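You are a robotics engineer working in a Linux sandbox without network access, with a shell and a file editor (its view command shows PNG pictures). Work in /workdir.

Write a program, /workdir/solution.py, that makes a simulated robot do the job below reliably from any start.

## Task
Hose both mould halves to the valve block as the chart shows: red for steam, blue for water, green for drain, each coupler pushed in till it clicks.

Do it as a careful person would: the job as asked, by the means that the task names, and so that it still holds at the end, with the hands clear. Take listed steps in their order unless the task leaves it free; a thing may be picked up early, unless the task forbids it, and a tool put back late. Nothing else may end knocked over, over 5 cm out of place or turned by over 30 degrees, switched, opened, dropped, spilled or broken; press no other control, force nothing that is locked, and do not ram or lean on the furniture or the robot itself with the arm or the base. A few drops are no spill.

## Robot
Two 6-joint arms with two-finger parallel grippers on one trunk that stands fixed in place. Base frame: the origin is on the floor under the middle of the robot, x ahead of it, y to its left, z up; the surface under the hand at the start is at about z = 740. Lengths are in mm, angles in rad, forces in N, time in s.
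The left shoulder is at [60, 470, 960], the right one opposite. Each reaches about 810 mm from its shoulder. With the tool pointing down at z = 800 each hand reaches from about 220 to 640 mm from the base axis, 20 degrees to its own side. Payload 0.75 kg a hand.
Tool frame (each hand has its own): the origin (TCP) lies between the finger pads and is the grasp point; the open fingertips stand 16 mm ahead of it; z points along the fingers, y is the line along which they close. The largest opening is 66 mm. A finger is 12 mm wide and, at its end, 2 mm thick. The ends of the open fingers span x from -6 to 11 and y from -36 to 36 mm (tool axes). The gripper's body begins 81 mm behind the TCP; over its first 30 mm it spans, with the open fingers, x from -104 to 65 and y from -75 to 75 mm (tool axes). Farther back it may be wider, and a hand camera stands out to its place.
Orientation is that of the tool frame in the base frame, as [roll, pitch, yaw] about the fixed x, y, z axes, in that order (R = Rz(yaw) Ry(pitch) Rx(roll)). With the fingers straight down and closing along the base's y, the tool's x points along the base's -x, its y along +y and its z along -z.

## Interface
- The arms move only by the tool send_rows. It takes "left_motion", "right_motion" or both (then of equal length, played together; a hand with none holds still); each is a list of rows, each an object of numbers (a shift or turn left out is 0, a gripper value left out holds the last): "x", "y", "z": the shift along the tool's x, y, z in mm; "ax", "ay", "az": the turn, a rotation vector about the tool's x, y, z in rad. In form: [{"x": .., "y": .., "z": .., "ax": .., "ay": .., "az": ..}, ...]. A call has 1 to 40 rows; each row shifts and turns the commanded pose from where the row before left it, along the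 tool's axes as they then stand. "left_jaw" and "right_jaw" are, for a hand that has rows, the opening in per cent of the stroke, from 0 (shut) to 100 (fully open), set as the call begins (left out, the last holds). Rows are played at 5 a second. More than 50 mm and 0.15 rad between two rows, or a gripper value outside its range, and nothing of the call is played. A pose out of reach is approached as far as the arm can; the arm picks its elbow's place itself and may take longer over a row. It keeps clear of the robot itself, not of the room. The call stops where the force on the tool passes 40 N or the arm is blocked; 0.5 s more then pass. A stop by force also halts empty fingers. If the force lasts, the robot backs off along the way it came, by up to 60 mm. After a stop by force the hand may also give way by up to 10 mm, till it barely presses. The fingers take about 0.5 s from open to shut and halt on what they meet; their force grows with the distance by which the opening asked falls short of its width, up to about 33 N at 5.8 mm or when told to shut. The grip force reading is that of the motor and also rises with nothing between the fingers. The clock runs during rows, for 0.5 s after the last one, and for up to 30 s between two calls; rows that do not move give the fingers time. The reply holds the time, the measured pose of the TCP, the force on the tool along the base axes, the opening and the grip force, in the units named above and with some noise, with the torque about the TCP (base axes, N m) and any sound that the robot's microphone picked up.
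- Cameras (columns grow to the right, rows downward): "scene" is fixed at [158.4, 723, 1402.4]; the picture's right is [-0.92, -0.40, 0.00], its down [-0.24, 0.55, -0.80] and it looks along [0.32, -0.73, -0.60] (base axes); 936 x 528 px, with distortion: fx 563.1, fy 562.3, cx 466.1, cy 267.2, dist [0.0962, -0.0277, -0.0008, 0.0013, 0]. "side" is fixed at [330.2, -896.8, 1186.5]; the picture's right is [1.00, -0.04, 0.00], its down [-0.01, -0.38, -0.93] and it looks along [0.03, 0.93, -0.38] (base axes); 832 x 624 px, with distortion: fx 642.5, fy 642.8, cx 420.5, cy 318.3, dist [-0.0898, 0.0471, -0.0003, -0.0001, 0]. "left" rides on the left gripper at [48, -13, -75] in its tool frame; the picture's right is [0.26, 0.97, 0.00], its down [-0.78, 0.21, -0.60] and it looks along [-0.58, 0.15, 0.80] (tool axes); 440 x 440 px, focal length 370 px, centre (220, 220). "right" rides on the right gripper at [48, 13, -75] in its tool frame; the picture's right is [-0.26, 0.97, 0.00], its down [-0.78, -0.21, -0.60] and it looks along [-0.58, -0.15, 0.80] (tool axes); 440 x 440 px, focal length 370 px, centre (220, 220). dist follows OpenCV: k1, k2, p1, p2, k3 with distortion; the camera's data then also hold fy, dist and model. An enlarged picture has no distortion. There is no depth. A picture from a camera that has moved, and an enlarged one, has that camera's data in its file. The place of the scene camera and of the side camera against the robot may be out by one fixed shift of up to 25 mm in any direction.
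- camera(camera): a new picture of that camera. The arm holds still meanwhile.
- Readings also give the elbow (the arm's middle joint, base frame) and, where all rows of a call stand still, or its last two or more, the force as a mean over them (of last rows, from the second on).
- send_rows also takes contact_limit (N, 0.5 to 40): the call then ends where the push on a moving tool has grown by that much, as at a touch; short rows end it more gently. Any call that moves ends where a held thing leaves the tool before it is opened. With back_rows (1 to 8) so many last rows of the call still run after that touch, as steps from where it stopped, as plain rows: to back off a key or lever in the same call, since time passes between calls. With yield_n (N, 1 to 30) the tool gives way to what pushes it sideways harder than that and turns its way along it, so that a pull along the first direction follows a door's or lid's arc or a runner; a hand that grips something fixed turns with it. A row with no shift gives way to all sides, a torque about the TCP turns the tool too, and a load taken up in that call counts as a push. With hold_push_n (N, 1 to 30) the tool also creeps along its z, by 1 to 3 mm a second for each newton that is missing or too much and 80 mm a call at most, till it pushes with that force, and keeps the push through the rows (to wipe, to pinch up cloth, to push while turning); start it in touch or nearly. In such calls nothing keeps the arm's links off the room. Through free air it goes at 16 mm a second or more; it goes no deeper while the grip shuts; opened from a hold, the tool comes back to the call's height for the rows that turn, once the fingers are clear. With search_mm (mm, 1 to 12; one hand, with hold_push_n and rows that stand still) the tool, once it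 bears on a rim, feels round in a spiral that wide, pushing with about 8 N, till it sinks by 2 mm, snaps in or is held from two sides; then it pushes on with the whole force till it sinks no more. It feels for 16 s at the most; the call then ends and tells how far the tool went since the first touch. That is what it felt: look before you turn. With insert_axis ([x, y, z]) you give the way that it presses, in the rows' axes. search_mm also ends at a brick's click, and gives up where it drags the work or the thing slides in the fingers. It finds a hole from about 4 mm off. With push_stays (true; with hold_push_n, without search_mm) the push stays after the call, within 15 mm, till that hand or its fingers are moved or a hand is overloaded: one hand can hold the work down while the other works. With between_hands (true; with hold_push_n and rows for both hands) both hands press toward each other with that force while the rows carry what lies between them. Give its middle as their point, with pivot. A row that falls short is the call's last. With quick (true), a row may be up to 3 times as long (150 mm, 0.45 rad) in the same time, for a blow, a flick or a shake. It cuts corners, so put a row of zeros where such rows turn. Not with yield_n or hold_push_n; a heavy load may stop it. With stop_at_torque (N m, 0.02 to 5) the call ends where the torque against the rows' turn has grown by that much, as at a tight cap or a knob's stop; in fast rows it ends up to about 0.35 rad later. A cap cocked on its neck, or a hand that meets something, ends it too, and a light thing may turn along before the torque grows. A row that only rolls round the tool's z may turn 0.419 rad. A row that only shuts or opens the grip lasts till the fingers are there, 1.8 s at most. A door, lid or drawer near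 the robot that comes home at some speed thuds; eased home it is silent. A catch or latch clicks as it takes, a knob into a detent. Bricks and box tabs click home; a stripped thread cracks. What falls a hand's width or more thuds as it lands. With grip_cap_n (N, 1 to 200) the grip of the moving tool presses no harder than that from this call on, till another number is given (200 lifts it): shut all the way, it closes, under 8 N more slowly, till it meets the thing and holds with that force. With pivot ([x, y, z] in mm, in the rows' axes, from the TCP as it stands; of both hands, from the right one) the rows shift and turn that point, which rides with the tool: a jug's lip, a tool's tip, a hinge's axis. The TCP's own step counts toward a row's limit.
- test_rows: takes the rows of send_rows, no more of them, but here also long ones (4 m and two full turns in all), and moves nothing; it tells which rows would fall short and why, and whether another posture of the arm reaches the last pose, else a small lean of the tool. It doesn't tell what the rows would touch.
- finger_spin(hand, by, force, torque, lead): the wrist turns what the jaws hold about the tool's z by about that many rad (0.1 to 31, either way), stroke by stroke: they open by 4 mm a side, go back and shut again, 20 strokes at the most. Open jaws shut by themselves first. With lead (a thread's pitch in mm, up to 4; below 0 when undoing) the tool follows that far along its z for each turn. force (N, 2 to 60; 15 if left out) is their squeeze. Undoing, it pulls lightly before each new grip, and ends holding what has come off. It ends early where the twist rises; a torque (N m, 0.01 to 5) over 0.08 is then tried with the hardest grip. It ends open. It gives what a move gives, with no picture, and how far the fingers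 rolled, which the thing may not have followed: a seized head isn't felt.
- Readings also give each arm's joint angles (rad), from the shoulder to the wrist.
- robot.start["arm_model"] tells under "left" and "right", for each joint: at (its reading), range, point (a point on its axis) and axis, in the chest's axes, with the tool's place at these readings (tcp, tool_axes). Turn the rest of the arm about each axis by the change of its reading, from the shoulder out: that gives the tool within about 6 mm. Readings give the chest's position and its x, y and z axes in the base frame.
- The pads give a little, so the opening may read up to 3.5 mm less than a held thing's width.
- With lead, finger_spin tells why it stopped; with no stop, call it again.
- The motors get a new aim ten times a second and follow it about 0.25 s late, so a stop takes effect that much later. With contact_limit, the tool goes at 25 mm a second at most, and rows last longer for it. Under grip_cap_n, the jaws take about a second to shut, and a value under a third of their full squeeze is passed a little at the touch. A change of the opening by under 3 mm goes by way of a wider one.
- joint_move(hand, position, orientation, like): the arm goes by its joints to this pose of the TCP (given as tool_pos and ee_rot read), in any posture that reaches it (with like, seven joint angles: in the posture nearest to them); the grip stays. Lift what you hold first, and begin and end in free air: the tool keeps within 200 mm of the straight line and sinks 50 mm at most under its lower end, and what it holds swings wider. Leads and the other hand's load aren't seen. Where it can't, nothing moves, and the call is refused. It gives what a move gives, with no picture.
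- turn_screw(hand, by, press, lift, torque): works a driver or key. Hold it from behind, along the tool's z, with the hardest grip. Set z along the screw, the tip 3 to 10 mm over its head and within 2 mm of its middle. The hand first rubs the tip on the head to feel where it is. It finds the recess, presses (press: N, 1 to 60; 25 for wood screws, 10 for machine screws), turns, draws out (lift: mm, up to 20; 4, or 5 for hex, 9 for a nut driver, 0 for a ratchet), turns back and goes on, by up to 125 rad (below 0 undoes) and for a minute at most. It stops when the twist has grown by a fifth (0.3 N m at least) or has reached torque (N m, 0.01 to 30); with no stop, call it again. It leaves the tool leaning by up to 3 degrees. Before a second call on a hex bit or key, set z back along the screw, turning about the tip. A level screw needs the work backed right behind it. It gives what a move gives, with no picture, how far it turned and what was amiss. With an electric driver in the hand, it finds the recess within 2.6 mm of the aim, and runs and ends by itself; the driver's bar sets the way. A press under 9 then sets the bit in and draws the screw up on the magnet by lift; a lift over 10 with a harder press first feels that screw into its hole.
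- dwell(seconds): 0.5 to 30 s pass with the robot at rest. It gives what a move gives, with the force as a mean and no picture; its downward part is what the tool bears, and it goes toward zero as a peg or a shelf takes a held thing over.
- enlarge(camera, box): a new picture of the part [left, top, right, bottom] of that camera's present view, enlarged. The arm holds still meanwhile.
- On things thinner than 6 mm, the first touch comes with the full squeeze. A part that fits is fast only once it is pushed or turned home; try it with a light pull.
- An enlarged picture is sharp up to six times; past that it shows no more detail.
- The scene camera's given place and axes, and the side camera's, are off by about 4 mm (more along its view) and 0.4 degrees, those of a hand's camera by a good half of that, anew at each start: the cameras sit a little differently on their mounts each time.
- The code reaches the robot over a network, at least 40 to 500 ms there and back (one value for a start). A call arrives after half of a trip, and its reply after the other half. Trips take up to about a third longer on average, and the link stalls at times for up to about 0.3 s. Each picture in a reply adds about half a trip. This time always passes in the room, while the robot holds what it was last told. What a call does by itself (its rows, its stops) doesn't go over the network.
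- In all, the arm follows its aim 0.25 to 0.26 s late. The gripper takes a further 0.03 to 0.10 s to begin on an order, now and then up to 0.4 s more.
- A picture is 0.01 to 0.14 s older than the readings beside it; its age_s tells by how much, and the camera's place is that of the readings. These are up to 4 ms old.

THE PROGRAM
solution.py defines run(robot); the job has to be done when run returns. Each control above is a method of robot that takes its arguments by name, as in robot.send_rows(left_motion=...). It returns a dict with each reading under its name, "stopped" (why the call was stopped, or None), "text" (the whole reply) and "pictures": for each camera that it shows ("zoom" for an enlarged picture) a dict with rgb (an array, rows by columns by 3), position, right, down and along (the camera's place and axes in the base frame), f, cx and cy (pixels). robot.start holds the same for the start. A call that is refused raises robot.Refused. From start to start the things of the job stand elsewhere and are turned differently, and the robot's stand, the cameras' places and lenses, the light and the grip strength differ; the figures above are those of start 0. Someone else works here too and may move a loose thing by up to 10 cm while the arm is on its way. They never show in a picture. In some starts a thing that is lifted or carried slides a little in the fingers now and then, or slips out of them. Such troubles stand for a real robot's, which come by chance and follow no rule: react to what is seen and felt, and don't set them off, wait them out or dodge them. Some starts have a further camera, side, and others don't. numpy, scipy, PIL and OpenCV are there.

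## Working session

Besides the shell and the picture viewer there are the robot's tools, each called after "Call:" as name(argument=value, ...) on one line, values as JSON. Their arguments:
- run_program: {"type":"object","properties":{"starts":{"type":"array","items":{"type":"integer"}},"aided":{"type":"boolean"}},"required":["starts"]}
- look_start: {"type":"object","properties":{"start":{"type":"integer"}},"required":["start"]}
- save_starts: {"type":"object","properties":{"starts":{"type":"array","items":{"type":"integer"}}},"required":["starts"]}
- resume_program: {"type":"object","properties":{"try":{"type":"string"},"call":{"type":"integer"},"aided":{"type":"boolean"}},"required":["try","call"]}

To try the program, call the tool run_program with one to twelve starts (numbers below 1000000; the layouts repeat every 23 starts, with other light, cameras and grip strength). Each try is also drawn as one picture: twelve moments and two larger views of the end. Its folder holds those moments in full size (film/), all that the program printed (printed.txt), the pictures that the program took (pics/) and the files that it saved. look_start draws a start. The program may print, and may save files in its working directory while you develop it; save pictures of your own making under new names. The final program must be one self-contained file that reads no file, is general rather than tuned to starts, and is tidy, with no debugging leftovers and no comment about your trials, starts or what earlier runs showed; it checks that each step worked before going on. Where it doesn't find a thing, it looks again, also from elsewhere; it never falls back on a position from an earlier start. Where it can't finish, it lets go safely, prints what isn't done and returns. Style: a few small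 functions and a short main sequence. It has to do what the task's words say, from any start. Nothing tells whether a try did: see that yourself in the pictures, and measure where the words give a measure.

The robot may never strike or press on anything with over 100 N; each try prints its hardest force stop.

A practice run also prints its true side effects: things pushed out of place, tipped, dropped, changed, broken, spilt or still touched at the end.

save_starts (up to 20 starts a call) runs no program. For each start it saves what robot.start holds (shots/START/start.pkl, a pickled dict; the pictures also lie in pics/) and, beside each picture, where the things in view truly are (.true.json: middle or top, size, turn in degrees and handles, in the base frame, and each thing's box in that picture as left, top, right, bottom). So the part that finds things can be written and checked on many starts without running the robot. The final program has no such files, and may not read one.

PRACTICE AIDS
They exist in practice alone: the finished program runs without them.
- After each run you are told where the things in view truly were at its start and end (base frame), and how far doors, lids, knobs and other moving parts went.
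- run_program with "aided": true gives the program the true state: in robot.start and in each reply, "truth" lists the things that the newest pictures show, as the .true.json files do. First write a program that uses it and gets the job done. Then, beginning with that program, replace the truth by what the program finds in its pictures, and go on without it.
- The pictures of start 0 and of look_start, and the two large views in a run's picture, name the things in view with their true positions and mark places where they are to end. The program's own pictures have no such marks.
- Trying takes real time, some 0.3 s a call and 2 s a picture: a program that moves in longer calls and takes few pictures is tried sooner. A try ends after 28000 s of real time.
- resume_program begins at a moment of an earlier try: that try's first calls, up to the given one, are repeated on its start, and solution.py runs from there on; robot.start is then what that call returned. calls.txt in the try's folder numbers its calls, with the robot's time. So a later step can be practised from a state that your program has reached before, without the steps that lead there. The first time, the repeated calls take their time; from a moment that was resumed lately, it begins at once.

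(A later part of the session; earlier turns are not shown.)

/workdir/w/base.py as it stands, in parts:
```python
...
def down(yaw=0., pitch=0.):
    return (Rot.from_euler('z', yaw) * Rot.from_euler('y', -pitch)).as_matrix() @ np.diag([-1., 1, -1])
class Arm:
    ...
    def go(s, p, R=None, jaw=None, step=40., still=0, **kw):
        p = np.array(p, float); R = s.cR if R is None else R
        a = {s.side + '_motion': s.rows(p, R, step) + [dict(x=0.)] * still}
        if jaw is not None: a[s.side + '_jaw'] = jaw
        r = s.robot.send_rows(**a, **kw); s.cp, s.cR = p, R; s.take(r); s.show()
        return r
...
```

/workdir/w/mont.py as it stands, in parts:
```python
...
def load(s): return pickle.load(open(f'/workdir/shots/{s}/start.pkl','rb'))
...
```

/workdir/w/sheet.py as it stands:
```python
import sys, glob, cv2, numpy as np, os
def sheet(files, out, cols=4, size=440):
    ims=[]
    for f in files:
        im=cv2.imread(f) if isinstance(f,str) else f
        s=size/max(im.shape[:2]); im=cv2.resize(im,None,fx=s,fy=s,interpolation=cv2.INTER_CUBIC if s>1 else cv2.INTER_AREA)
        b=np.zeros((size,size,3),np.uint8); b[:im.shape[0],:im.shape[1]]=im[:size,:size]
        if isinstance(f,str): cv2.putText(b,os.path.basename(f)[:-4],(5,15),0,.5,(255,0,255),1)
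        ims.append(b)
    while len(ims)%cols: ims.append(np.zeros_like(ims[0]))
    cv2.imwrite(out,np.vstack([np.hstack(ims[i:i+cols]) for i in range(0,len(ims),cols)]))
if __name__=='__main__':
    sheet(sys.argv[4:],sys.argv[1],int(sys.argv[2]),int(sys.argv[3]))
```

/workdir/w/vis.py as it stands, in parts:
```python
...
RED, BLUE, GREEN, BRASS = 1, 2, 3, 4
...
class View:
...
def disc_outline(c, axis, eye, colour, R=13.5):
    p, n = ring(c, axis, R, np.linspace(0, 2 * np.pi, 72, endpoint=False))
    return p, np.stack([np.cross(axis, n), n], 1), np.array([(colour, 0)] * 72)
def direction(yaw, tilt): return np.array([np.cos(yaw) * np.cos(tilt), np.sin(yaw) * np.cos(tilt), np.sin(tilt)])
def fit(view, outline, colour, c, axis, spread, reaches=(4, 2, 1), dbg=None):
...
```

View /workdir/w/a.jpg

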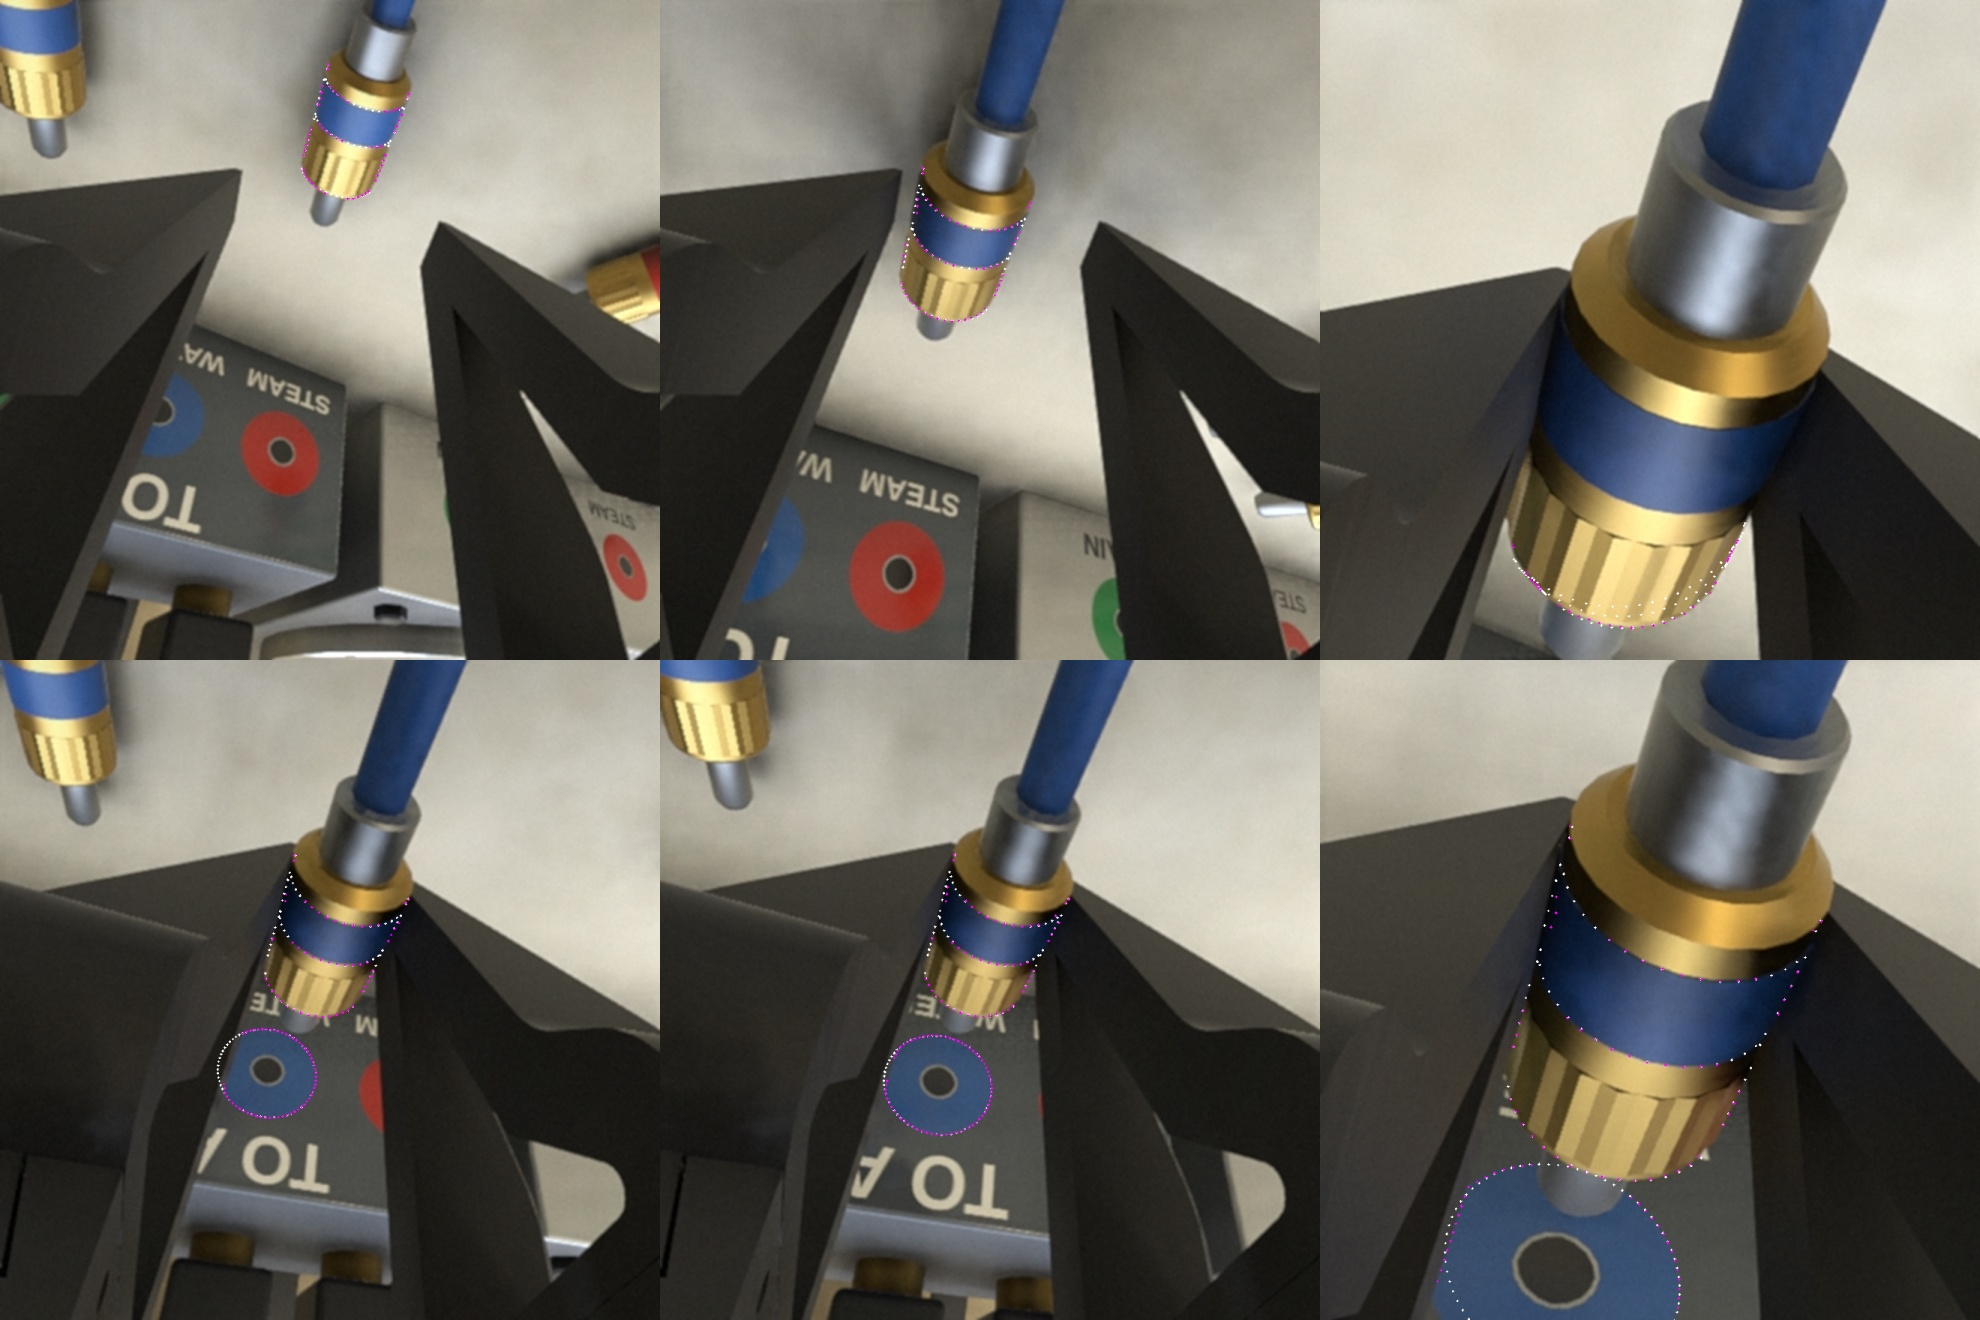

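```bash
cd /workdir; tail -6 runs/004_start0/calls.txt; cat w/base.py > solution.py; cat >> solution.py <<'EOF'
def run(robot):
    L = Arm(robot, 'left'); L.cp = np.array([459.3, 50.1, 796.66]); L.cR = down(0, .25)
    log = []
    def note(r):
        known = ('t:', 'left_', 'right_', 'chest', 'left joints', 'right joints')
        print('   ', [l for l in r['text'].split('\n') if not l.startswith(known)], [t['centre'] for t in r.get('truth', []) if t['name'] == 'blue coupler'][:2])
    note(L.go(L.cp + [8, .5, -.5]))
    log.append(robot.camera(camera='left'))
    for i in range(16):
        note(L.go(L.cp + [2.5, 0, 0]))
        if i in (3, 9, 15): log.append(robot.camera(camera='left')); note(log[-1])
    for i in range(6):
        note(L.go(L.cp + [-3, 0, 0]))
    log.append(robot.camera(camera='left'))
    note(L.go(L.cp + [3, 0, 0]))
    note(L.go(L.cp, jaw=45, still=2))
    note(L.go(L.cp + [-15, 0, 60]))
    log.append(robot.camera(camera='left'))
    note(L.go([380, 50, 950], down(0, 0), jaw=100))
    log.append(robot.camera(camera='left'))
    log.append(robot.enlarge(camera='side', box=[280, 240, 620, 440]))
    pickle.dump(log, open('log.pkl', 'wb'))
EOF
```

```text
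22 15.7 s send_rows
23 16.4 s send_rows
24 16.5 s camera
25 16.6 s enlarge
26 16.7 s enlarge
27 16.9 s enlarge
```

Call:
resume_program(try="004_start0", call=23, aided=true)

```text
start 0: the program ran to its end; ended at 40 s after 35 calls; force stops 0; side effects: none; picture: runs/006_start0/film.png
truly, at the start (base frame, mm): green hose middle [367.0, 251.0, 752.0]; green coupler middle [428.0, 351.0, 749.0], turned -47.0 degrees; green coupler middle [466.0, 316.0, 750.0], turned -40.0 degrees; red hose middle [320.0, 234.0, 749.0]; red coupler middle [438.0, 214.0, 750.0], turned -117.0 degrees; red coupler middle [409.0, 156.0, 749.0], turned -112.0 degrees; blue hose middle [317.0, -11.0, 745.0]; blue coupler middle [416.0, 57.0, 749.0], turned -73.0 degrees; blue coupler middle [437.0, -11.0, 749.0], turned -73.0 degrees; green hose middle [342.0, -106.0, 745.0]; green coupler middle [457.0, -70.0, 749.0], turned -90.0 degrees; green coupler middle [457.0, -142.0, 749.0], turned -90.0 degrees; blue hose middle [273.0, -248.0, 745.0]; blue coupler middle [369.0, -176.0, 749.0], turned -70.0 degrees; blue coupler middle [393.0, -244.0, 749.0], turned -70.0 degrees; red hose middle [362.0, -413.0, 745.0]
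truly, at the end (base frame, mm): green hose middle [367.0, 251.0, 752.0]; green coupler middle [428.0, 351.0, 749.0], turned -47.0 degrees; green coupler middle [466.0, 316.0, 750.0], turned -40.0 degrees; red hose middle [320.0, 234.0, 749.0]; red coupler middle [438.0, 214.0, 750.0], turned -117.0 degrees; red coupler middle [409.0, 156.0, 749.0], turned -112.0 degrees; blue hose middle [364.0, 28.0, 745.0]; blue coupler middle [484.0, 53.0, 749.0], turned -96.0 degrees; blue coupler middle [473.0, -28.0, 749.0], turned -98.0 degrees; green hose middle [342.0, -106.0, 745.0]; green coupler middle [457.0, -70.0, 749.0], turned -90.0 degrees; green coupler middle [457.0, -142.0, 749.0], turned -90.0 degrees; blue hose middle [273.0, -248.0, 745.0]; blue coupler middle [369.0, -176.0, 749.0], turned -70.0 degrees; blue coupler middle [393.0, -244.0, 749.0], turned -70.0 degrees; red hose middle [362.0, -413.0, 745.0]
]]
left t 29.0 cmd [502.3   50.6  796.16] err [-14.1   -7.5   -3.26] rot [ 0.21  1.55 -0.73] F [-18.4, 14.5, 2.3] w 16.5 33.2 None [] None
    [] [[492.0, 42.0, 787.0], [472.0, -32.0, 749.0]]
left t 29.8 cmd [504.8   50.6  796.16] err [-16.8   -8.2   -3.76] rot [ 0.21  1.6  -0.85] F [-18.6, 15.3, 3.0] w 16.5 32.8 None [] None
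    [] [[492.0, 41.0, 787.0], [472.0, -32.0, 749.0]]
left t 30.5 cmd [507.3   50.6  796.16] err [-19.3  -10.7   -5.26] rot [ 0.39  2.   -0.98] F [-21.4, 15.7, 2.3] w 16.5 33.1 None [] None
    [] [[492.0, 39.0, 785.0], [472.0, -32.0, 749.0]]
    ['taken'] [[492.0, 39.0, 785.0], [472.0, -32.0, 749.0]]
left t 31.4 cmd [504.3   50.6  796.16] err [-16.3  -11.1   -5.46] rot [ 0.33  2.06 -1.05] F [-3.9, -3.2, 1.5] w 16.5 33.0 None [] None
    [] [[492.0, 38.0, 785.0], [472.0, -32.0, 749.0]]
left t 32.2 cmd [501.3   50.6  796.16] err [-13.6  -10.2  -11.86] rot [ 0.39  1.6  -1.44] F [8.5, -13.3, -2.6] w 16.5 32.6 None [] None
    [] [[492.0, 39.0, 779.0], [472.0, -32.0, 749.0]]
left t 33.0 cmd [498.3   50.6  796.16] err [-10.6   -5.1  -14.76] rot [ 0.78  1.6  -1.11] F [11.3, -14.8, -6.0] w 16.5 33.4 None [] None
    [] [[492.0, 44.0, 776.0], [472.0, -32.0, 749.0]]
left t 33.8 cmd [495.3   50.6  796.16] err [ -7.9   -2.4  -14.96] rot [ 0.77  1.43 -0.82] F [12.0, -13.3, -5.4] w 16.5 33.1 None [] None
    [] [[492.0, 47.0, 776.0], [472.0, -32.0, 749.0]]
left t 34.6 cmd [492.3   50.6  796.16] err [ -5.3   -0.3  -14.86] rot [ 0.77  1.31 -0.54] F [12.1, -13.8, -4.2] w 16.5 33.0 None [] None
    [] [[491.0, 49.0, 776.0], [472.0, -32.0, 749.0]]
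left t 35.4 cmd [489.3   50.6  796.16] err [ -3.3    1.2  -14.36] rot [ 0.76  1.32 -0.19] F [12.2, -13.3, -4.0] w 16.5 33.0 None [] None
    [] [[490.0, 50.0, 776.0], [472.0, -32.0, 749.0]]
left t 36.3 cmd [492.3   50.6  796.16] err [ -6.6    1.6  -14.36] rot [ 0.87  1.43 -0.17] F [-1.8, 1.9, -4.1] w 16.5 32.7 None [] None
    [] [[490.0, 51.0, 776.0], [472.0, -32.0, 749.0]]
left t 37.7 cmd [492.3   50.6  796.16] err [ -4.9    1.   -13.36] rot [ 0.48  1.14 -0.2 ] F [9.1, -10.5, -3.6] w 29.5 0.1 None [] None
    [] [[484.0, 53.0, 749.0], [473.0, -28.0, 749.0]]
left t 38.7 cmd [477.3   50.6  856.16] err [ -0.4    0.9  -13.86] rot [0.53 0.92 0.04] F [10.1, -11.9, -1.9] w 29.5 0.1 None [] None
    [] [[484.0, 53.0, 749.0], [473.0, -28.0, 749.0]]
left t 40.2 cmd [380.  50. 950.] err [ 1.4 -1.8 -8. ] rot [0.26 0.4  0.09] F [7.9, -9.9, 0.2] w 66.0 0.0 None [] None
    [] [[484.0, 53.0, 749.0], [473.0, -28.0, 749.0]]
```

```bash
cd /workdir; head -32 runs/006_start0/printed.txt | cut -c1-150 | sed 's/None \[\] None//' | paste - - | cut -c1-220; python3 w/sheet.py w/a.jpg 4 440 $(ls runs/006_start0/pics/*.png | tail -8)
```

```text
left t 17.2 cmd [467.3   50.6  796.16] err [-4.3  -0.9   0.94] rot [0.02 0.23 0.04] F [-9.3, 10.1, 0.3] w 16.5 32.6 	    [] [[467.0, 48.0, 792.0], [454.0, -21.0, 749.0]]
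left t 18.1 cmd [469.8   50.6  796.16] err [-3.6  -1.3   0.94] rot [-0.02  0.23 -0.1 ] F [-9.0, 10.8, 0.4] w 16.5 32.6 	    [] [[470.0, 48.0, 792.0], [455.0, -22.0, 749.0]]
left t 18.9 cmd [472.3   50.6  796.16] err [-3.   -1.3  -0.26] rot [-0.02  0.34 -0.1 ] F [-10.1, 10.8, 1.1] w 16.5 33.1 	    [] [[473.0, 48.0, 790.0], [457.0, -23.0, 749.0]]
left t 19.7 cmd [474.8   50.6  796.16] err [-3.7  -1.6   0.14] rot [-0.09  0.34 -0.11] F [-9.9, 10.8, 0.9] w 16.5 32.9 	    [] [[475.0, 48.0, 791.0], [458.0, -24.0, 749.0]]
left t 20.5 cmd [477.3   50.6  796.16] err [-4.5  -1.9  -0.96] rot [-0.09  0.34  0.  ] F [-9.8, 11.5, 0.8] w 16.5 33.2 	    [] [[477.0, 47.0, 790.0], [459.0, -24.0, 749.0]]
    ['taken'] [[477.0, 47.0, 790.0], [460.0, -25.0, 749.0]]	left t 21.4 cmd [479.8   50.6  796.16] err [-4.1  -2.   -0.96] rot [-0.09  0.34  0.  ] F [-10.8, 10.2, 1.5] w 16.5 32.5 
    [] [[480.0, 47.0, 790.0], [463.0, -27.0, 749.0]]	left t 22.2 cmd [482.3   50.6  796.16] err [-5.3  -2.1  -1.16] rot [-0.02  0.34 -0.1 ] F [-10.3, 11.1, 1.4] w 16.5 32.9 
    [] [[481.0, 47.0, 789.0], [464.0, -27.0, 749.0]]	left t 23.1 cmd [484.8   50.6  796.16] err [-4.   -1.9  -0.16] rot [-0.09  0.34 -0.11] F [-10.4, 11.0, 1.5] w 16.5 32.8 
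    [] [[485.0, 47.0, 791.0], [466.0, -29.0, 749.0]]	left t 23.9 cmd [487.3   50.6  796.16] err [-4.   -2.3  -0.06] rot [-0.09  0.34 -0.11] F [-10.1, 10.9, 1.1] w 16.5 33.2 
    [] [[487.0, 47.0, 790.0], [469.0, -30.0, 749.0]]	left t 24.7 cmd [489.8   50.6  796.16] err [-4.4  -3.2  -0.66] rot [-0.09  0.34 -0.11] F [-10.6, 10.5, 0.1] w 16.5 32.7 
    [] [[489.0, 46.0, 790.0], [469.0, -31.0, 749.0]]	left t 25.6 cmd [492.3   50.6  796.16] err [-4.8  -3.3  -0.66] rot [ 0.02  0.4  -0.09] F [-10.1, 12.1, 0.7] w 16.5 33.3 
    [] [[492.0, 46.0, 790.0], [472.0, -32.0, 749.0]]	    ['taken'] [[492.0, 46.0, 790.0], [472.0, -32.0, 749.0]]
left t 26.5 cmd [494.8   50.6  796.16] err [-7.2  -4.2  -0.96] rot [ 0.09  0.74 -0.36] F [-12.8, 12.8, 1.6] w 16.5 33.1 	    [] [[492.0, 45.0, 790.0], [472.0, -32.0, 749.0]]
left t 27.3 cmd [497.3   50.6  796.16] err [-9.6  -5.6  -1.86] rot [ 0.09  1.15 -0.41] F [-15.3, 14.1, 1.9] w 16.5 33.2 	    [] [[492.0, 44.0, 789.0], [472.0, -32.0, 749.0]]
left t 28.1 cmd [499.8   50.6  796.16] err [-12.1   -6.    -2.06] rot [ 0.32  1.32 -0.59] F [-16.8, 13.8, 2.4] w 16.5 33.1 	    [] [[492.0, 43.0, 789.0], [472.0, -32.0, 749.0]]
left t 29.0 cmd [502.3   50.6  796.16] err [-14.1   -7.5   -3.26] rot [ 0.21  1.55 -0.73] F [-18.4, 14.5, 2.3] w 16.5 33.2 	    [] [[492.0, 42.0, 787.0], [472.0, -32.0, 749.0]]
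```

View /workdir/w/a.jpg

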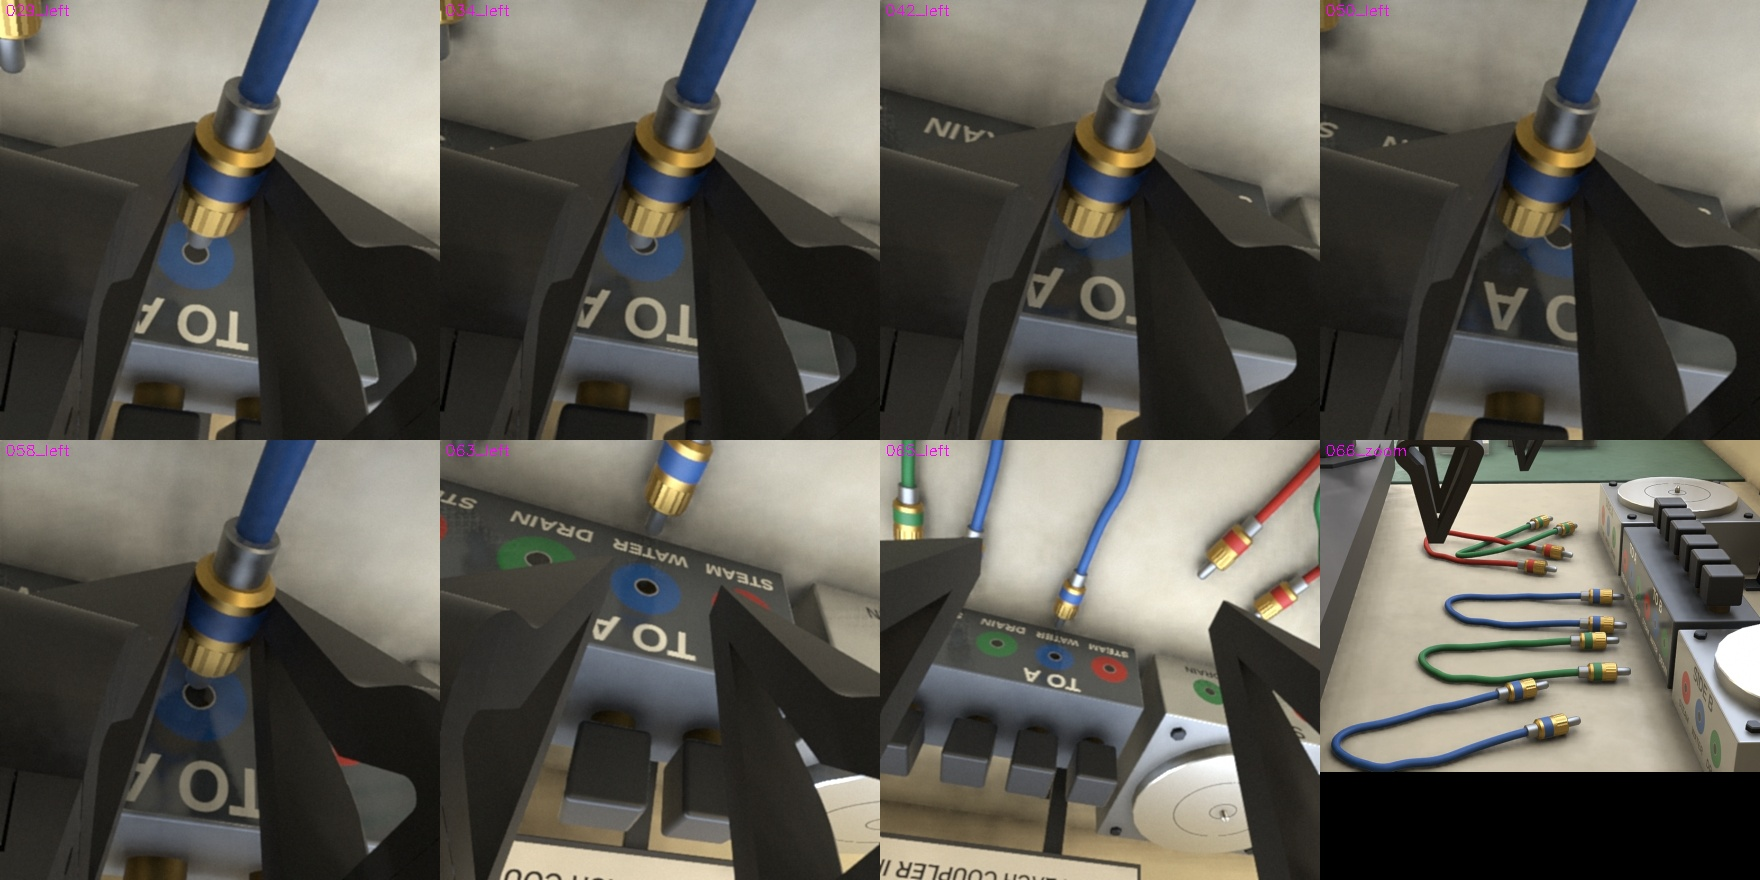

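```bash
cd /workdir; cat > w/e7.py <<'EOF'
import pickle, sys, time, json
sys.path.insert(0,'w'); from sheet import sheet; from vis import *
np.set_printoptions(precision=2, suppress=True, linewidth=200)
W=[221,216,200.]
l4=pickle.load(open('runs/004_start0/log.pkl','rb')); l6=pickle.load(open('runs/006_start0/log.pkl','rb'))
for r in l4[6:9]+l6[:2]:
    v=View(r['pictures']['left'],W)
    tr=[t['centre'] for t in r['truth'] if t['name']=='blue coupler'][0]
    Rc=np.array([[.26,.97,0],[-.78,.21,-.6],[-.58,.15,.8]]); c=v.p+v.R@np.array([1.96,-14.3,90.8])
    c,ax,q=fit(v,coupler_outline,BLUE,c,direction(0,0),np.array([1,1,1,.1,.1]),(2,1))
    print('coupler mid',c+8*ax,'true',tr,'cam',v.p)
    for R in (15,15.5,16):
        o=lambda *a:disc_outline(*a,R=R); 
        p0=v.p+(np.array([500,51,787.])-v.p)*R/13.5
        c,ax,q=fit(v,o,BLUE,p0,direction(-.014,-.028),np.array([5,5,5,.02,.02]),(3,2,1))
        print('    ',R,c,np.degrees([np.arctan2(ax[1],ax[0]),np.arcsin(ax[2])]),round(q,2))
# scene/side cameras: solve pose from coupler boxes, then look at start 0 port spacing through the hand picture with PnP
r=l6[-2]; v=View(r['pictures']['left'],W)
print([ (t['name'],t['centre'],t['yaw']) for t in r['truth'] if 'coupler' in t['name']])
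EOF
python3 w/e7.py
```

```text
coupler mid [432.22  51.83 797.58] true [434.0, 49.0, 800.0] cam [364.9  38.7 866.7]
     15 [511.57  51.95 779.13] [-0.78 -1.61] 0.76
     15.5 [516.44  52.39 776.23] [-0.78 -1.59] 0.76
     16 [521.31  52.82 773.32] [-0.78 -1.58] 0.76
coupler mid [445.83  50.51 787.55] true [448.0, 48.0, 789.0] cam [378.8  37.7 856.4]
     15 [513.1   52.86 779.12] [-0.83 -1.45] 0.88
     15.5 [517.56  53.36 776.55] [-0.83 -1.44] 0.88
     16 [522.03  53.87 773.97] [-0.83 -1.43] 0.88
coupler mid [458.28  50.39 787.81] true [460.0, 48.0, 790.0] cam [391.1  37.4 856.9]
     15 [512.53  52.63 779.37] [-0.82 -1.64] 0.71
     15.5 [516.55  53.14 776.81] [-0.83 -1.61] 0.71
     16 [520.53  53.63 774.26] [-0.84 -1.55] 0.71
coupler mid [465.56  50.89 789.55] true [467.0, 49.0, 792.0] cam [398.1  38.1 858.7]
     15 [513.18  53.18 779.74] [-0.98 -1.27] 0.62
     15.5 [517.01  53.68 777.11] [-1.   -1.27] 0.61
     16 [520.84  54.19 774.48] [-1.   -1.27] 0.61
coupler mid [475.8   49.59 787.44] true [477.0, 47.0, 790.0] cam [408.2  36.8 856.8]
     15 [514.    52.83 779.31] [-0.41 -1.39] 0.58
     15.5 [518.6   53.61 776.15] [ 0.69 -1.09] 0.58
     16 [522.19  54.16 773.53] [ 0.71 -1.1 ] 0.58
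[('green coupler', [428.0, 351.0, 749.0], -47.0), ('green coupler', [466.0, 316.0, 750.0], -40.0), ('red coupler', [438.0, 214.0, 750.0], -117.0), ('red coupler', [409.0, 156.0, 749.0], -112.0), ('blue coupler', [484.0, 53.0, 749.0], -96.0), ('blue coupler', [473.0, -28.0, 749.0], -98.0), ('green coupler', [457.0, -70.0, 749.0], -90.0), ('green coupler', [457.0, -142.0, 749.0], -90.0), ('blue coupler', [369.0, -176.0, 749.0], -70.0), ('blue coupler', [393.0, -244.0, 749.0], -70.0)]
```

```bash
cd /workdir; sed -i 's/R=13.5)/R=15.6)/' w/vis.py; cat w/base.py w/vis.py > solution.py; cat >> solution.py <<'EOF'
import time
def run(robot):
    L = Arm(robot, 'left'); L.cp = np.array([459.3, 50.1, 796.66]); L.cR = down(0, .25)
    log = []; T = [time.time()]
    def note(r):
        known = ('t:', 'left_', 'right_', 'chest', 'left joints', 'right joints')
        print('   ', [l for l in r['text'].split('\n') if not l.startswith(known)], [t['centre'] for t in r.get('truth', []) if t['name'] == 'blue coupler'][:1], round(time.time() - T[0], 1)); T[0] = time.time()
    def look():
        r = robot.camera(camera='left'); log.append(r); note(r); v = View(r['pictures']['left'], [221, 216, 200.])
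        c, a, q = fit(v, coupler_outline, BLUE, v.p + v.R @ np.array([1.96, -14.3, 90.8]), direction(0, 0), np.array([1, 1, 1, .1, .1]), (2, 1))
        p, n, q2 = fit(v, disc_outline, BLUE, np.array([518, 53.4, 776.]), direction(-.014, -.028), np.array([5, 5, 5, .02, .02]), (3, 2, 1))
        tip = c + 35.5 * a; print('tip', tip, a, q, 'port', p, n, q2)
        return L.p + p - tip
    note(L.go(L.cp + [-4, 3, -14]))
    note(L.go(L.cp + [8, 0, 0]))
    goal = look()
    for s in (22, 18, 14):
        note(L.go(L.cp + goal - [s, 0, 0] - L.p)); print('     off', L.p - goal)
    goal = look()
    for s in (10, 6, 3, 0):
        note(L.go(L.cp + goal - [s, 0, 0] - L.p)); print('     off', L.p - goal)
    for i in range(14):
        r = L.go(L.cp + [3, 0, 0]); note(r); print('     off', L.p - goal)
        if 'click' in r['text']: break
    log.append(robot.camera(camera='left'))
    for i in range(7):
        note(L.go(L.cp + [-5, 0, 0]))
    log.append(robot.camera(camera='left'))
    note(L.go(L.p))
    note(L.go(L.cp, jaw=45, still=2))
    note(L.go(L.cp + [-15, 0, 60]))
    log.append(robot.camera(camera='left'))
    note(L.go([380, 50, 950], down(0, 0), jaw=100))
    log.append(robot.camera(camera='left'))
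    log.append(robot.enlarge(camera='side', box=[280, 240, 620, 440]))
    pickle.dump(log, open('log.pkl', 'wb'))
EOF
```

```text
(no output)
```

Call:
resume_program(try="004_start0", call=23, aided=true)

```text
start 0: the program ran to its end; ended at 47 s after 41 calls; force stops 1, the hardest at 40 N; side effects: none; picture: runs/007_start0/film.png
truly, at the start (base frame, mm): green hose middle [367.0, 251.0, 752.0]; green coupler middle [428.0, 351.0, 749.0], turned -47.0 degrees; green coupler middle [466.0, 316.0, 750.0], turned -40.0 degrees; red hose middle [320.0, 234.0, 749.0]; red coupler middle [438.0, 214.0, 750.0], turned -117.0 degrees; red coupler middle [409.0, 156.0, 749.0], turned -112.0 degrees; blue hose middle [317.0, -11.0, 745.0]; blue coupler middle [416.0, 57.0, 749.0], turned -73.0 degrees; blue coupler middle [437.0, -11.0, 749.0], turned -73.0 degrees; green hose middle [342.0, -106.0, 745.0]; green coupler middle [457.0, -70.0, 749.0], turned -90.0 degrees; green coupler middle [457.0, -142.0, 749.0], turned -90.0 degrees; blue hose middle [273.0, -248.0, 745.0]; blue coupler middle [369.0, -176.0, 749.0], turned -70.0 degrees; blue coupler middle [393.0, -244.0, 749.0], turned -70.0 degrees; red hose middle [362.0, -413.0, 745.0]
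truly, at the end (base frame, mm): green hose middle [367.0, 251.0, 752.0]; green coupler middle [428.0, 351.0, 749.0], turned -47.0 degrees; green coupler middle [466.0, 316.0, 750.0], turned -40.0 degrees; red hose middle [320.0, 234.0, 749.0]; red coupler middle [438.0, 214.0, 750.0], turned -117.0 degrees; red coupler middle [409.0, 156.0, 749.0], turned -112.0 degrees; blue hose middle [355.0, 16.0, 745.0]; blue coupler middle [470.0, 55.0, 749.0], turned -90.0 degrees; blue coupler middle [470.0, -33.0, 749.0], turned -98.0 degrees; green hose middle [342.0, -106.0, 745.0]; green coupler middle [457.0, -70.0, 749.0], turned -90.0 degrees; green coupler middle [457.0, -142.0, 749.0], turned -90.0 degrees; blue hose middle [273.0, -248.0, 745.0]; blue coupler middle [369.0, -176.0, 749.0], turned -70.0 degrees; blue coupler middle [393.0, -244.0, 749.0], turned -70.0 degrees; red hose middle [362.0, -413.0, 745.0]
3.33 -13.17]
left t 35.2 cmd [533.89  54.82 783.81] err [-37.69  -5.22 -14.21] rot [ 2.87  4.91 -0.18] F [-23.8, 21.6, 6.6] w 16.4 32.8 None [] None
    ['stops so far: 1, the hardest at 40 N'] [[496.0, 49.0, 768.0]] 2.3
     off [  7.81  -3.43 -14.27]
left t 36.1 cmd [528.89  54.82 783.81] err [-31.99  -4.92 -15.71] rot [ 2.59  4.5  -0.46] F [6.7, -8.2, 4.8] w 16.2 33.2 None [] None
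    ['stops so far: 1, the hardest at 40 N'] [[496.0, 49.0, 767.0]] 3.3
left t 36.9 cmd [523.89  54.82 783.81] err [-27.19  -4.72 -15.71] rot [ 2.08  4.11 -0.45] F [9.7, -10.8, 2.2] w 16.2 33.4 None [] None
    ['stops so far: 1, the hardest at 40 N'] [[496.0, 49.0, 767.0]] 2.0
left t 37.7 cmd [518.89  54.82 783.81] err [-23.59  -3.42 -15.91] rot [ 1.96  3.71 -0.35] F [12.8, -11.8, 0.6] w 16.1 33.4 None [] None
    ['stops so far: 1, the hardest at 40 N'] [[495.0, 51.0, 767.0]] 2.5
left t 38.5 cmd [513.89  54.82 783.81] err [-22.89  -2.02 -20.11] rot [ 2.18  3.88 -0.25] F [13.2, -12.6, -2.2] w 16.2 32.6 None [] None
    ['stops so far: 1, the hardest at 40 N'] [[492.0, 52.0, 762.0]] 3.7
left t 39.3 cmd [508.89  54.82 783.81] err [-22.59  -1.12 -19.41] rot [ 2.24  3.88 -0.12] F [13.5, -12.7, -3.0] w 16.2 32.7 None [] None
    ['stops so far: 1, the hardest at 40 N'] [[487.0, 53.0, 762.0]] 2.5
left t 40.0 cmd [503.89  54.82 783.81] err [-21.69  -0.02 -19.81] rot [ 2.24  3.88 -0.12] F [12.5, -13.5, -3.6] w 16.2 33.2 None [] None
    ['stops so far: 1, the hardest at 40 N'] [[483.0, 54.0, 762.0]] 2.4
left t 40.8 cmd [498.89  54.82 783.81] err [-22.09  -0.52 -19.31] rot [ 2.24  3.88 -0.23] F [12.1, -12.5, -3.1] w 16.2 33.1 None [] None
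    ['stops so far: 1, the hardest at 40 N'] [[478.0, 53.0, 762.0]] 2.3
left t 41.7 cmd [476.8  54.3 764.5] err [-13.6   1.   -6.9] rot [1.49 2.69 0.31] F [9.8, -8.5, 0.2] w 16.4 33.5 None [] None
    ['stops so far: 1, the hardest at 40 N'] [[464.0, 54.0, 755.0]] 3.8
left t 44.0 cmd [476.8  54.3 764.5] err [-13.8   2.   -6.4] rot [1.54 2.69 0.45] F [-3.5, 2.4, 0.6] w 29.4 0.1 None [] None
    ['stops so far: 1, the hardest at 40 N'] [[470.0, 55.0, 749.0]] 5.1
left t 45.0 cmd [461.8  54.3 824.5] err [-23.9  -6.2 -17.3] rot [ 1.91  3.42 -0.7 ] F [8.9, -10.6, -2.7] w 29.4 0.0 None [] None
    ['stops so far: 1, the hardest at 40 N'] [[470.0, 55.0, 749.0]] 2.5
left t 46.5 cmd [380.  50. 950.] err [-17.8  -5.8 -15.2] rot [ 3.03  3.59 -0.7 ] F [0.2, 1.2, -4.1] w 66.0 0.0 None [] None
    ['stops so far: 1, the hardest at 40 N'] [[470.0, 55.0, 749.0]] 3.2
```

```bash
cd /workdir; cat runs/007_start0/printed.txt | cut -c1-170 | sed 's/None \[\] None//; s/^left //' | tr '\n' '~' | sed 's/~    /  /g' | tr '~' '\n' | tr -s ' ' ; python3 w/sheet.py w/a.jpg 4 440 $(ls runs/007_start0/pics/*.png | tail -7)
```

```text
t 17.2 cmd [455.3 53.1 782.66] err [-0.5 -2.8 4.34] rot [-0.37 0. -0.18] F [2.8, -2.4, 1.3] w 16.5 32.9 [] [[459.0, 49.0, 781.0]] 2.3
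t 18.0 cmd [463.3 53.1 782.66] err [-3.2 -0.4 1.74] rot [-0.09 0.23 0. ] F [-8.9, 10.4, 1.1] w 16.5 33.0 [] [[464.0, 51.0, 779.0]] 2.4 ['taken'] [[464.0, 51.0, 779.0]] 1.2
tip [489.88 53.28 776.72] [ 1. -0.01 -0.01] 0.5802469135802469 port [518.09 53.79 776.51] [ 1. -0.02 -0.02] 0.7777777777777778
t 19.0 cmd [469.51 53.61 782.46] err [-2.71 -0.61 0.04] rot [-0.03 0.23 0.02] F [-9.9, 11.1, 0.7] w 16.5 33.4 [] [[471.0, 52.0, 777.0]] 2.6 off [-21.51 -0.21 -1.7 ]
t 19.8 cmd [473.02 53.81 784.15] err [-3.12 -1.41 0.05] rot [-0.09 0.23 -0.11] F [-9.7, 10.5, 1.6] w 16.5 33.5 [] [[474.0, 51.0, 779.0]] 2.5 off [-18.41 -0.81 0. ]
t 20.6 cmd [477.44 54.62 784.15] err [-3.44 -1.62 -1.05] rot [-0.09 0.23 -0.11] F [-10.7, 10.2, 1.6] w 16.5 32.8 [] [[478.0, 51.0, 778.0]] 2.4 off [-14.31 -0.21 -1.1 ] ['taken'] [[478.0, 51.0, 778.0]] 0.9
tip [504.11 53.89 775.65] [ 1. -0. 0.] 0.6049382716049383 port [518.5 53.91 776.42] [ 1. -0.01 -0.03] 0.6388888888888888
t 21.6 cmd [481.83 54.64 784.91] err [-4.33 -2.54 -0.81] rot [-0.09 0.29 -0.11] F [-11.3, 9.8, 2.1] w 16.5 32.5 [] [[482.0, 51.0, 779.0]] 3.4 off [-10.89 -0.93 0.23]
t 22.4 cmd [486.71 55.57 784.68] err [-4.51 -1.87 -0.38] rot [-0.09 0.29 0. ] F [-10.4, 11.1, 1.3] w 16.5 33.0 [] [[486.0, 52.0, 779.0]] 2.5 off [-6.19 0.67 0.43]
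t 23.2 cmd [489.9 54.9 784.25] err [-3.5 -1.8 0.05] rot [-0.09 0.29 0. ] F [-11.5, 10.7, 1.5] w 16.5 32.4 [] [[490.0, 52.0, 779.0]] 2.8 off [-1.99 0.07 0.43]
t 23.9 cmd [491.89 54.82 783.81] err [-3.79 -2.62 -0.11] rot [-0.09 0.29 -0.11] F [-11.4, 10.9, 2.4] w 16.5 32.7 [] [[492.0, 51.0, 778.0]] 1.9 off [-0.29 -0.83 -0.17]
t 24.7 cmd [494.89 54.82 783.81] err [-5.99 -3.42 -0.31] rot [ 0.09 0.52 -0.07] F [-14.1, 12.5, 3.2] w 16.5 33.4 [] [[493.0, 50.0, 778.0]] 2.1 off [ 0.51 -1.63 -0.37]
t 25.5 cmd [497.89 54.82 783.81] err [-8.79 -3.72 -0.81] rot [0.31 0.92 0.04] F [-16.8, 15.9, 5.4] w 16.5 32.9 [] [[493.0, 50.0, 778.0]] 2.3 off [ 0.71 -1.93 -0.87]
t 26.3 cmd [500.89 54.82 783.81] err [-11.59 -3.82 -1.91] rot [ 0.59 1.32 -0.06] F [-19.3, 17.6, 4.5] w 16.5 32.7 [] [[493.0, 50.0, 777.0]] 2.3 off [ 0.91 -2.03 -1.97]
t 27.1 cmd [503.89 54.82 783.81] err [-14.19 -4.32 -3.81] rot [ 0.87 1.6 -0.05] F [-20.7, 19.4, 3.9] w 16.5 32.8 [] [[493.0, 50.0, 776.0]] 3.2 off [ 1.31 -2.53 -3.87]
t 27.9 cmd [506.89 54.82 783.81] err [-16.59 -4.42 -5.81] rot [ 1.1 2. -0.12] F [-23.6, 19.9, 4.7] w 16.5 33.1 [] [[493.0, 49.0, 774.0]] 2.5 off [ 1.91 -2.63 -5.87]
t 28.7 cmd [509.89 54.82 783.81] err [-17.89 -4.62 -7.51] rot [ 1.22 2.23 -0.32] F [-24.3, 20.4, 3.4] w 16.4 33.2 [] [[494.0, 49.0, 773.0]] 2.6 off [ 3.61 -2.83 -7.57]
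t 29.5 cmd [512.89 54.82 783.81] err [-20.09 -4.72 -9.31] rot [ 1.16 2.4 -0.34] F [-24.5, 21.3, 3.5] w 16.2 32.8 [] [[494.0, 49.0, 771.0]] 2.4 off [ 4.41 -2.93 -9.37]
t 30.2 cmd [515.89 54.82 783.81] err [-21.89 -4.72 -11.41] rot [ 1.5 2.74 -0.32] F [-26.8, 21.8, 2.5] w 16.4 33.1 [] [[495.0, 49.0, 770.0]] 2.8 off [ 5.61 -2.93 -11.47]
t 31.0 cmd [518.89 54.82 783.81] err [-23.39 -5.12 -13.21] rot [ 1.67 3.14 -0.35] F [-29.5, 25.5, 3.1] w 16.4 33.1 [] [[496.0, 49.0, 768.0]] 2.5 off [ 7.11 -3.33 -13.27]
t 32.1 cmd [521.89 54.82 783.81] err [-26.59 -4.92 -13.51] rot [ 1.96 3.6 -0.35] F [-0.6, -0.7, 1.6] w 16.4 33.8 stopped in row 1 (left hand): the force on the t ['stops so far: 1, the hardest at 40 N', 'stopped in row 1 (left hand): the force on the tool passed its limit at 40 N (the readings are from after the stop); the com off [ 6.91 -3.13 -13.57]
t 32.8 cmd [524.89 54.82 783.81] err [-29.99 -4.82 -11.71] rot [ 2.07 3.88 -0.33] F [-15.0, 15.2, 0.8] w 16.2 33.4 ['stops so far: 1, the hardest at 40 N'] [[495.0, 49.0, 770.0]] 3.0 off [ 6.51 -3.03 -11.77]
t 33.6 cmd [527.89 54.82 783.81] err [-32.79 -4.92 -12.21] rot [ 2.36 4.22 -0.27] F [-19.3, 17.8, 4.8] w 16.2 33.0 ['stops so far: 1, the hardest at 40 N'] [[495.0, 49.0, 769.0]] 1.6 off [ 6.71 -3.13 -12.27]
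t 34.4 cmd [530.89 54.82 783.81] err [-35.29 -5.12 -13.11] rot [ 2.59 4.51 -0.23] F [-21.5, 19.9, 5.8] w 16.4 33.1 ['stops so far: 1, the hardest at 40 N'] [[496.0, 49.0, 769.0]] 1.8 off [ 7.21 -3.33 -13.17]
t 35.2 cmd [533.89 54.82 783.81] err [-37.69 -5.22 -14.21] rot [ 2.87 4.91 -0.18] F [-23.8, 21.6, 6.6] w 16.4 32.8 ['stops so far: 1, the hardest at 40 N'] [[496.0, 49.0, 768.0]] 2.3 off [ 7.81 -3.43 -14.27]
t 36.1 cmd [528.89 54.82 783.81] err [-31.99 -4.92 -15.71] rot [ 2.59 4.5 -0.46] F [6.7, -8.2, 4.8] w 16.2 33.2 ['stops so far: 1, the hardest at 40 N'] [[496.0, 49.0, 767.0]] 3.3
t 36.9 cmd [523.89 54.82 783.81] err [-27.19 -4.72 -15.71] rot [ 2.08 4.11 -0.45] F [9.7, -10.8, 2.2] w 16.2 33.4 ['stops so far: 1, the hardest at 40 N'] [[496.0, 49.0, 767.0]] 2.0
t 37.7 cmd [518.89 54.82 783.81] err [-23.59 -3.42 -15.91] rot [ 1.96 3.71 -0.35] F [12.8, -11.8, 0.6] w 16.1 33.4 ['stops so far: 1, the hardest at 40 N'] [[495.0, 51.0, 767.0]] 2.5
t 38.5 cmd [513.89 54.82 783.81] err [-22.89 -2.02 -20.11] rot [ 2.18 3.88 -0.25] F [13.2, -12.6, -2.2] w 16.2 32.6 ['stops so far: 1, the hardest at 40 N'] [[492.0, 52.0, 762.0]] 3.7
t 39.3 cmd [508.89 54.82 783.81] err [-22.59 -1.12 -19.41] rot [ 2.24 3.88 -0.12] F [13.5, -12.7, -3.0] w 16.2 32.7 ['stops so far: 1, the hardest at 40 N'] [[487.0, 53.0, 762.0]] 2.5
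t 40.0 cmd [503.89 54.82 783.81] err [-21.69 -0.02 -19.81] rot [ 2.24 3.88 -0.12] F [12.5, -13.5, -3.6] w 16.2 33.2 ['stops so far: 1, the hardest at 40 N'] [[483.0, 54.0, 762.0]] 2.4
t 40.8 cmd [498.89 54.82 783.81] err [-22.09 -0.52 -19.31] rot [ 2.24 3.88 -0.23] F [12.1, -12.5, -3.1] w 16.2 33.1 ['stops so far: 1, the hardest at 40 N'] [[478.0, 53.0, 762.0]] 2.3
t 41.7 cmd [476.8 54.3 764.5] err [-13.6 1. -6.9] rot [1.49 2.69 0.31] F [9.8, -8.5, 0.2] w 16.4 33.5 ['stops so far: 1, the hardest at 40 N'] [[464.0, 54.0, 755.0]] 3.8
t 44.0 cmd [476.8 54.3 764.5] err [-13.8 2. -6.4] rot [1.54 2.69 0.45] F [-3.5, 2.4, 0.6] w 29.4 0.1 ['stops so far: 1, the hardest at 40 N'] [[470.0, 55.0, 749.0]] 5.1
t 45.0 cmd [461.8 54.3 824.5] err [-23.9 -6.2 -17.3] rot [ 1.91 3.42 -0.7 ] F [8.9, -10.6, -2.7] w 29.4 0.0 ['stops so far: 1, the hardest at 40 N'] [[470.0, 55.0, 749.0]] 2.5
t 46.5 cmd [380. 50. 950.] err [-17.8 -5.8 -15.2] rot [ 3.03 3.59 -0.7 ] F [0.2, 1.2, -4.1] w 66.0 0.0 ['stops so far: 1, the hardest at 40 N'] [[470.0, 55.0, 749.0]] 3.2
```

```bash
cd /workdir; grep -m1 -A1 "stopped in row" runs/007_start0/printed.txt | cut -c120-900; python3 - <<'EOF'
import cv2,glob,numpy as np
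fs=sorted(glob.glob('/workdir/runs/007_start0/pics/*_left.png'))[-6:]
ims=[cv2.resize(cv2.imread(f)[140:320,110:290],None,fx=3,fy=3,interpolation=cv2.INTER_CUBIC) for f in fs[:3]]
ims=[np.clip(i.astype(float)*1.8,0,255).astype(np.uint8) for i in ims]
cv2.imwrite('/workdir/w/a.jpg',np.hstack(ims))
EOF
```

```text
.8 stopped in row 1 (left hand): the force on the tool passed its limit at 40 N (the readings are from after the stop); the commanded pose is now the measured one [] None
0 N (the readings are from after the stop); the commanded pose is now the measured one'] [[496.0, 49.0, 768.0]] 2.3
```

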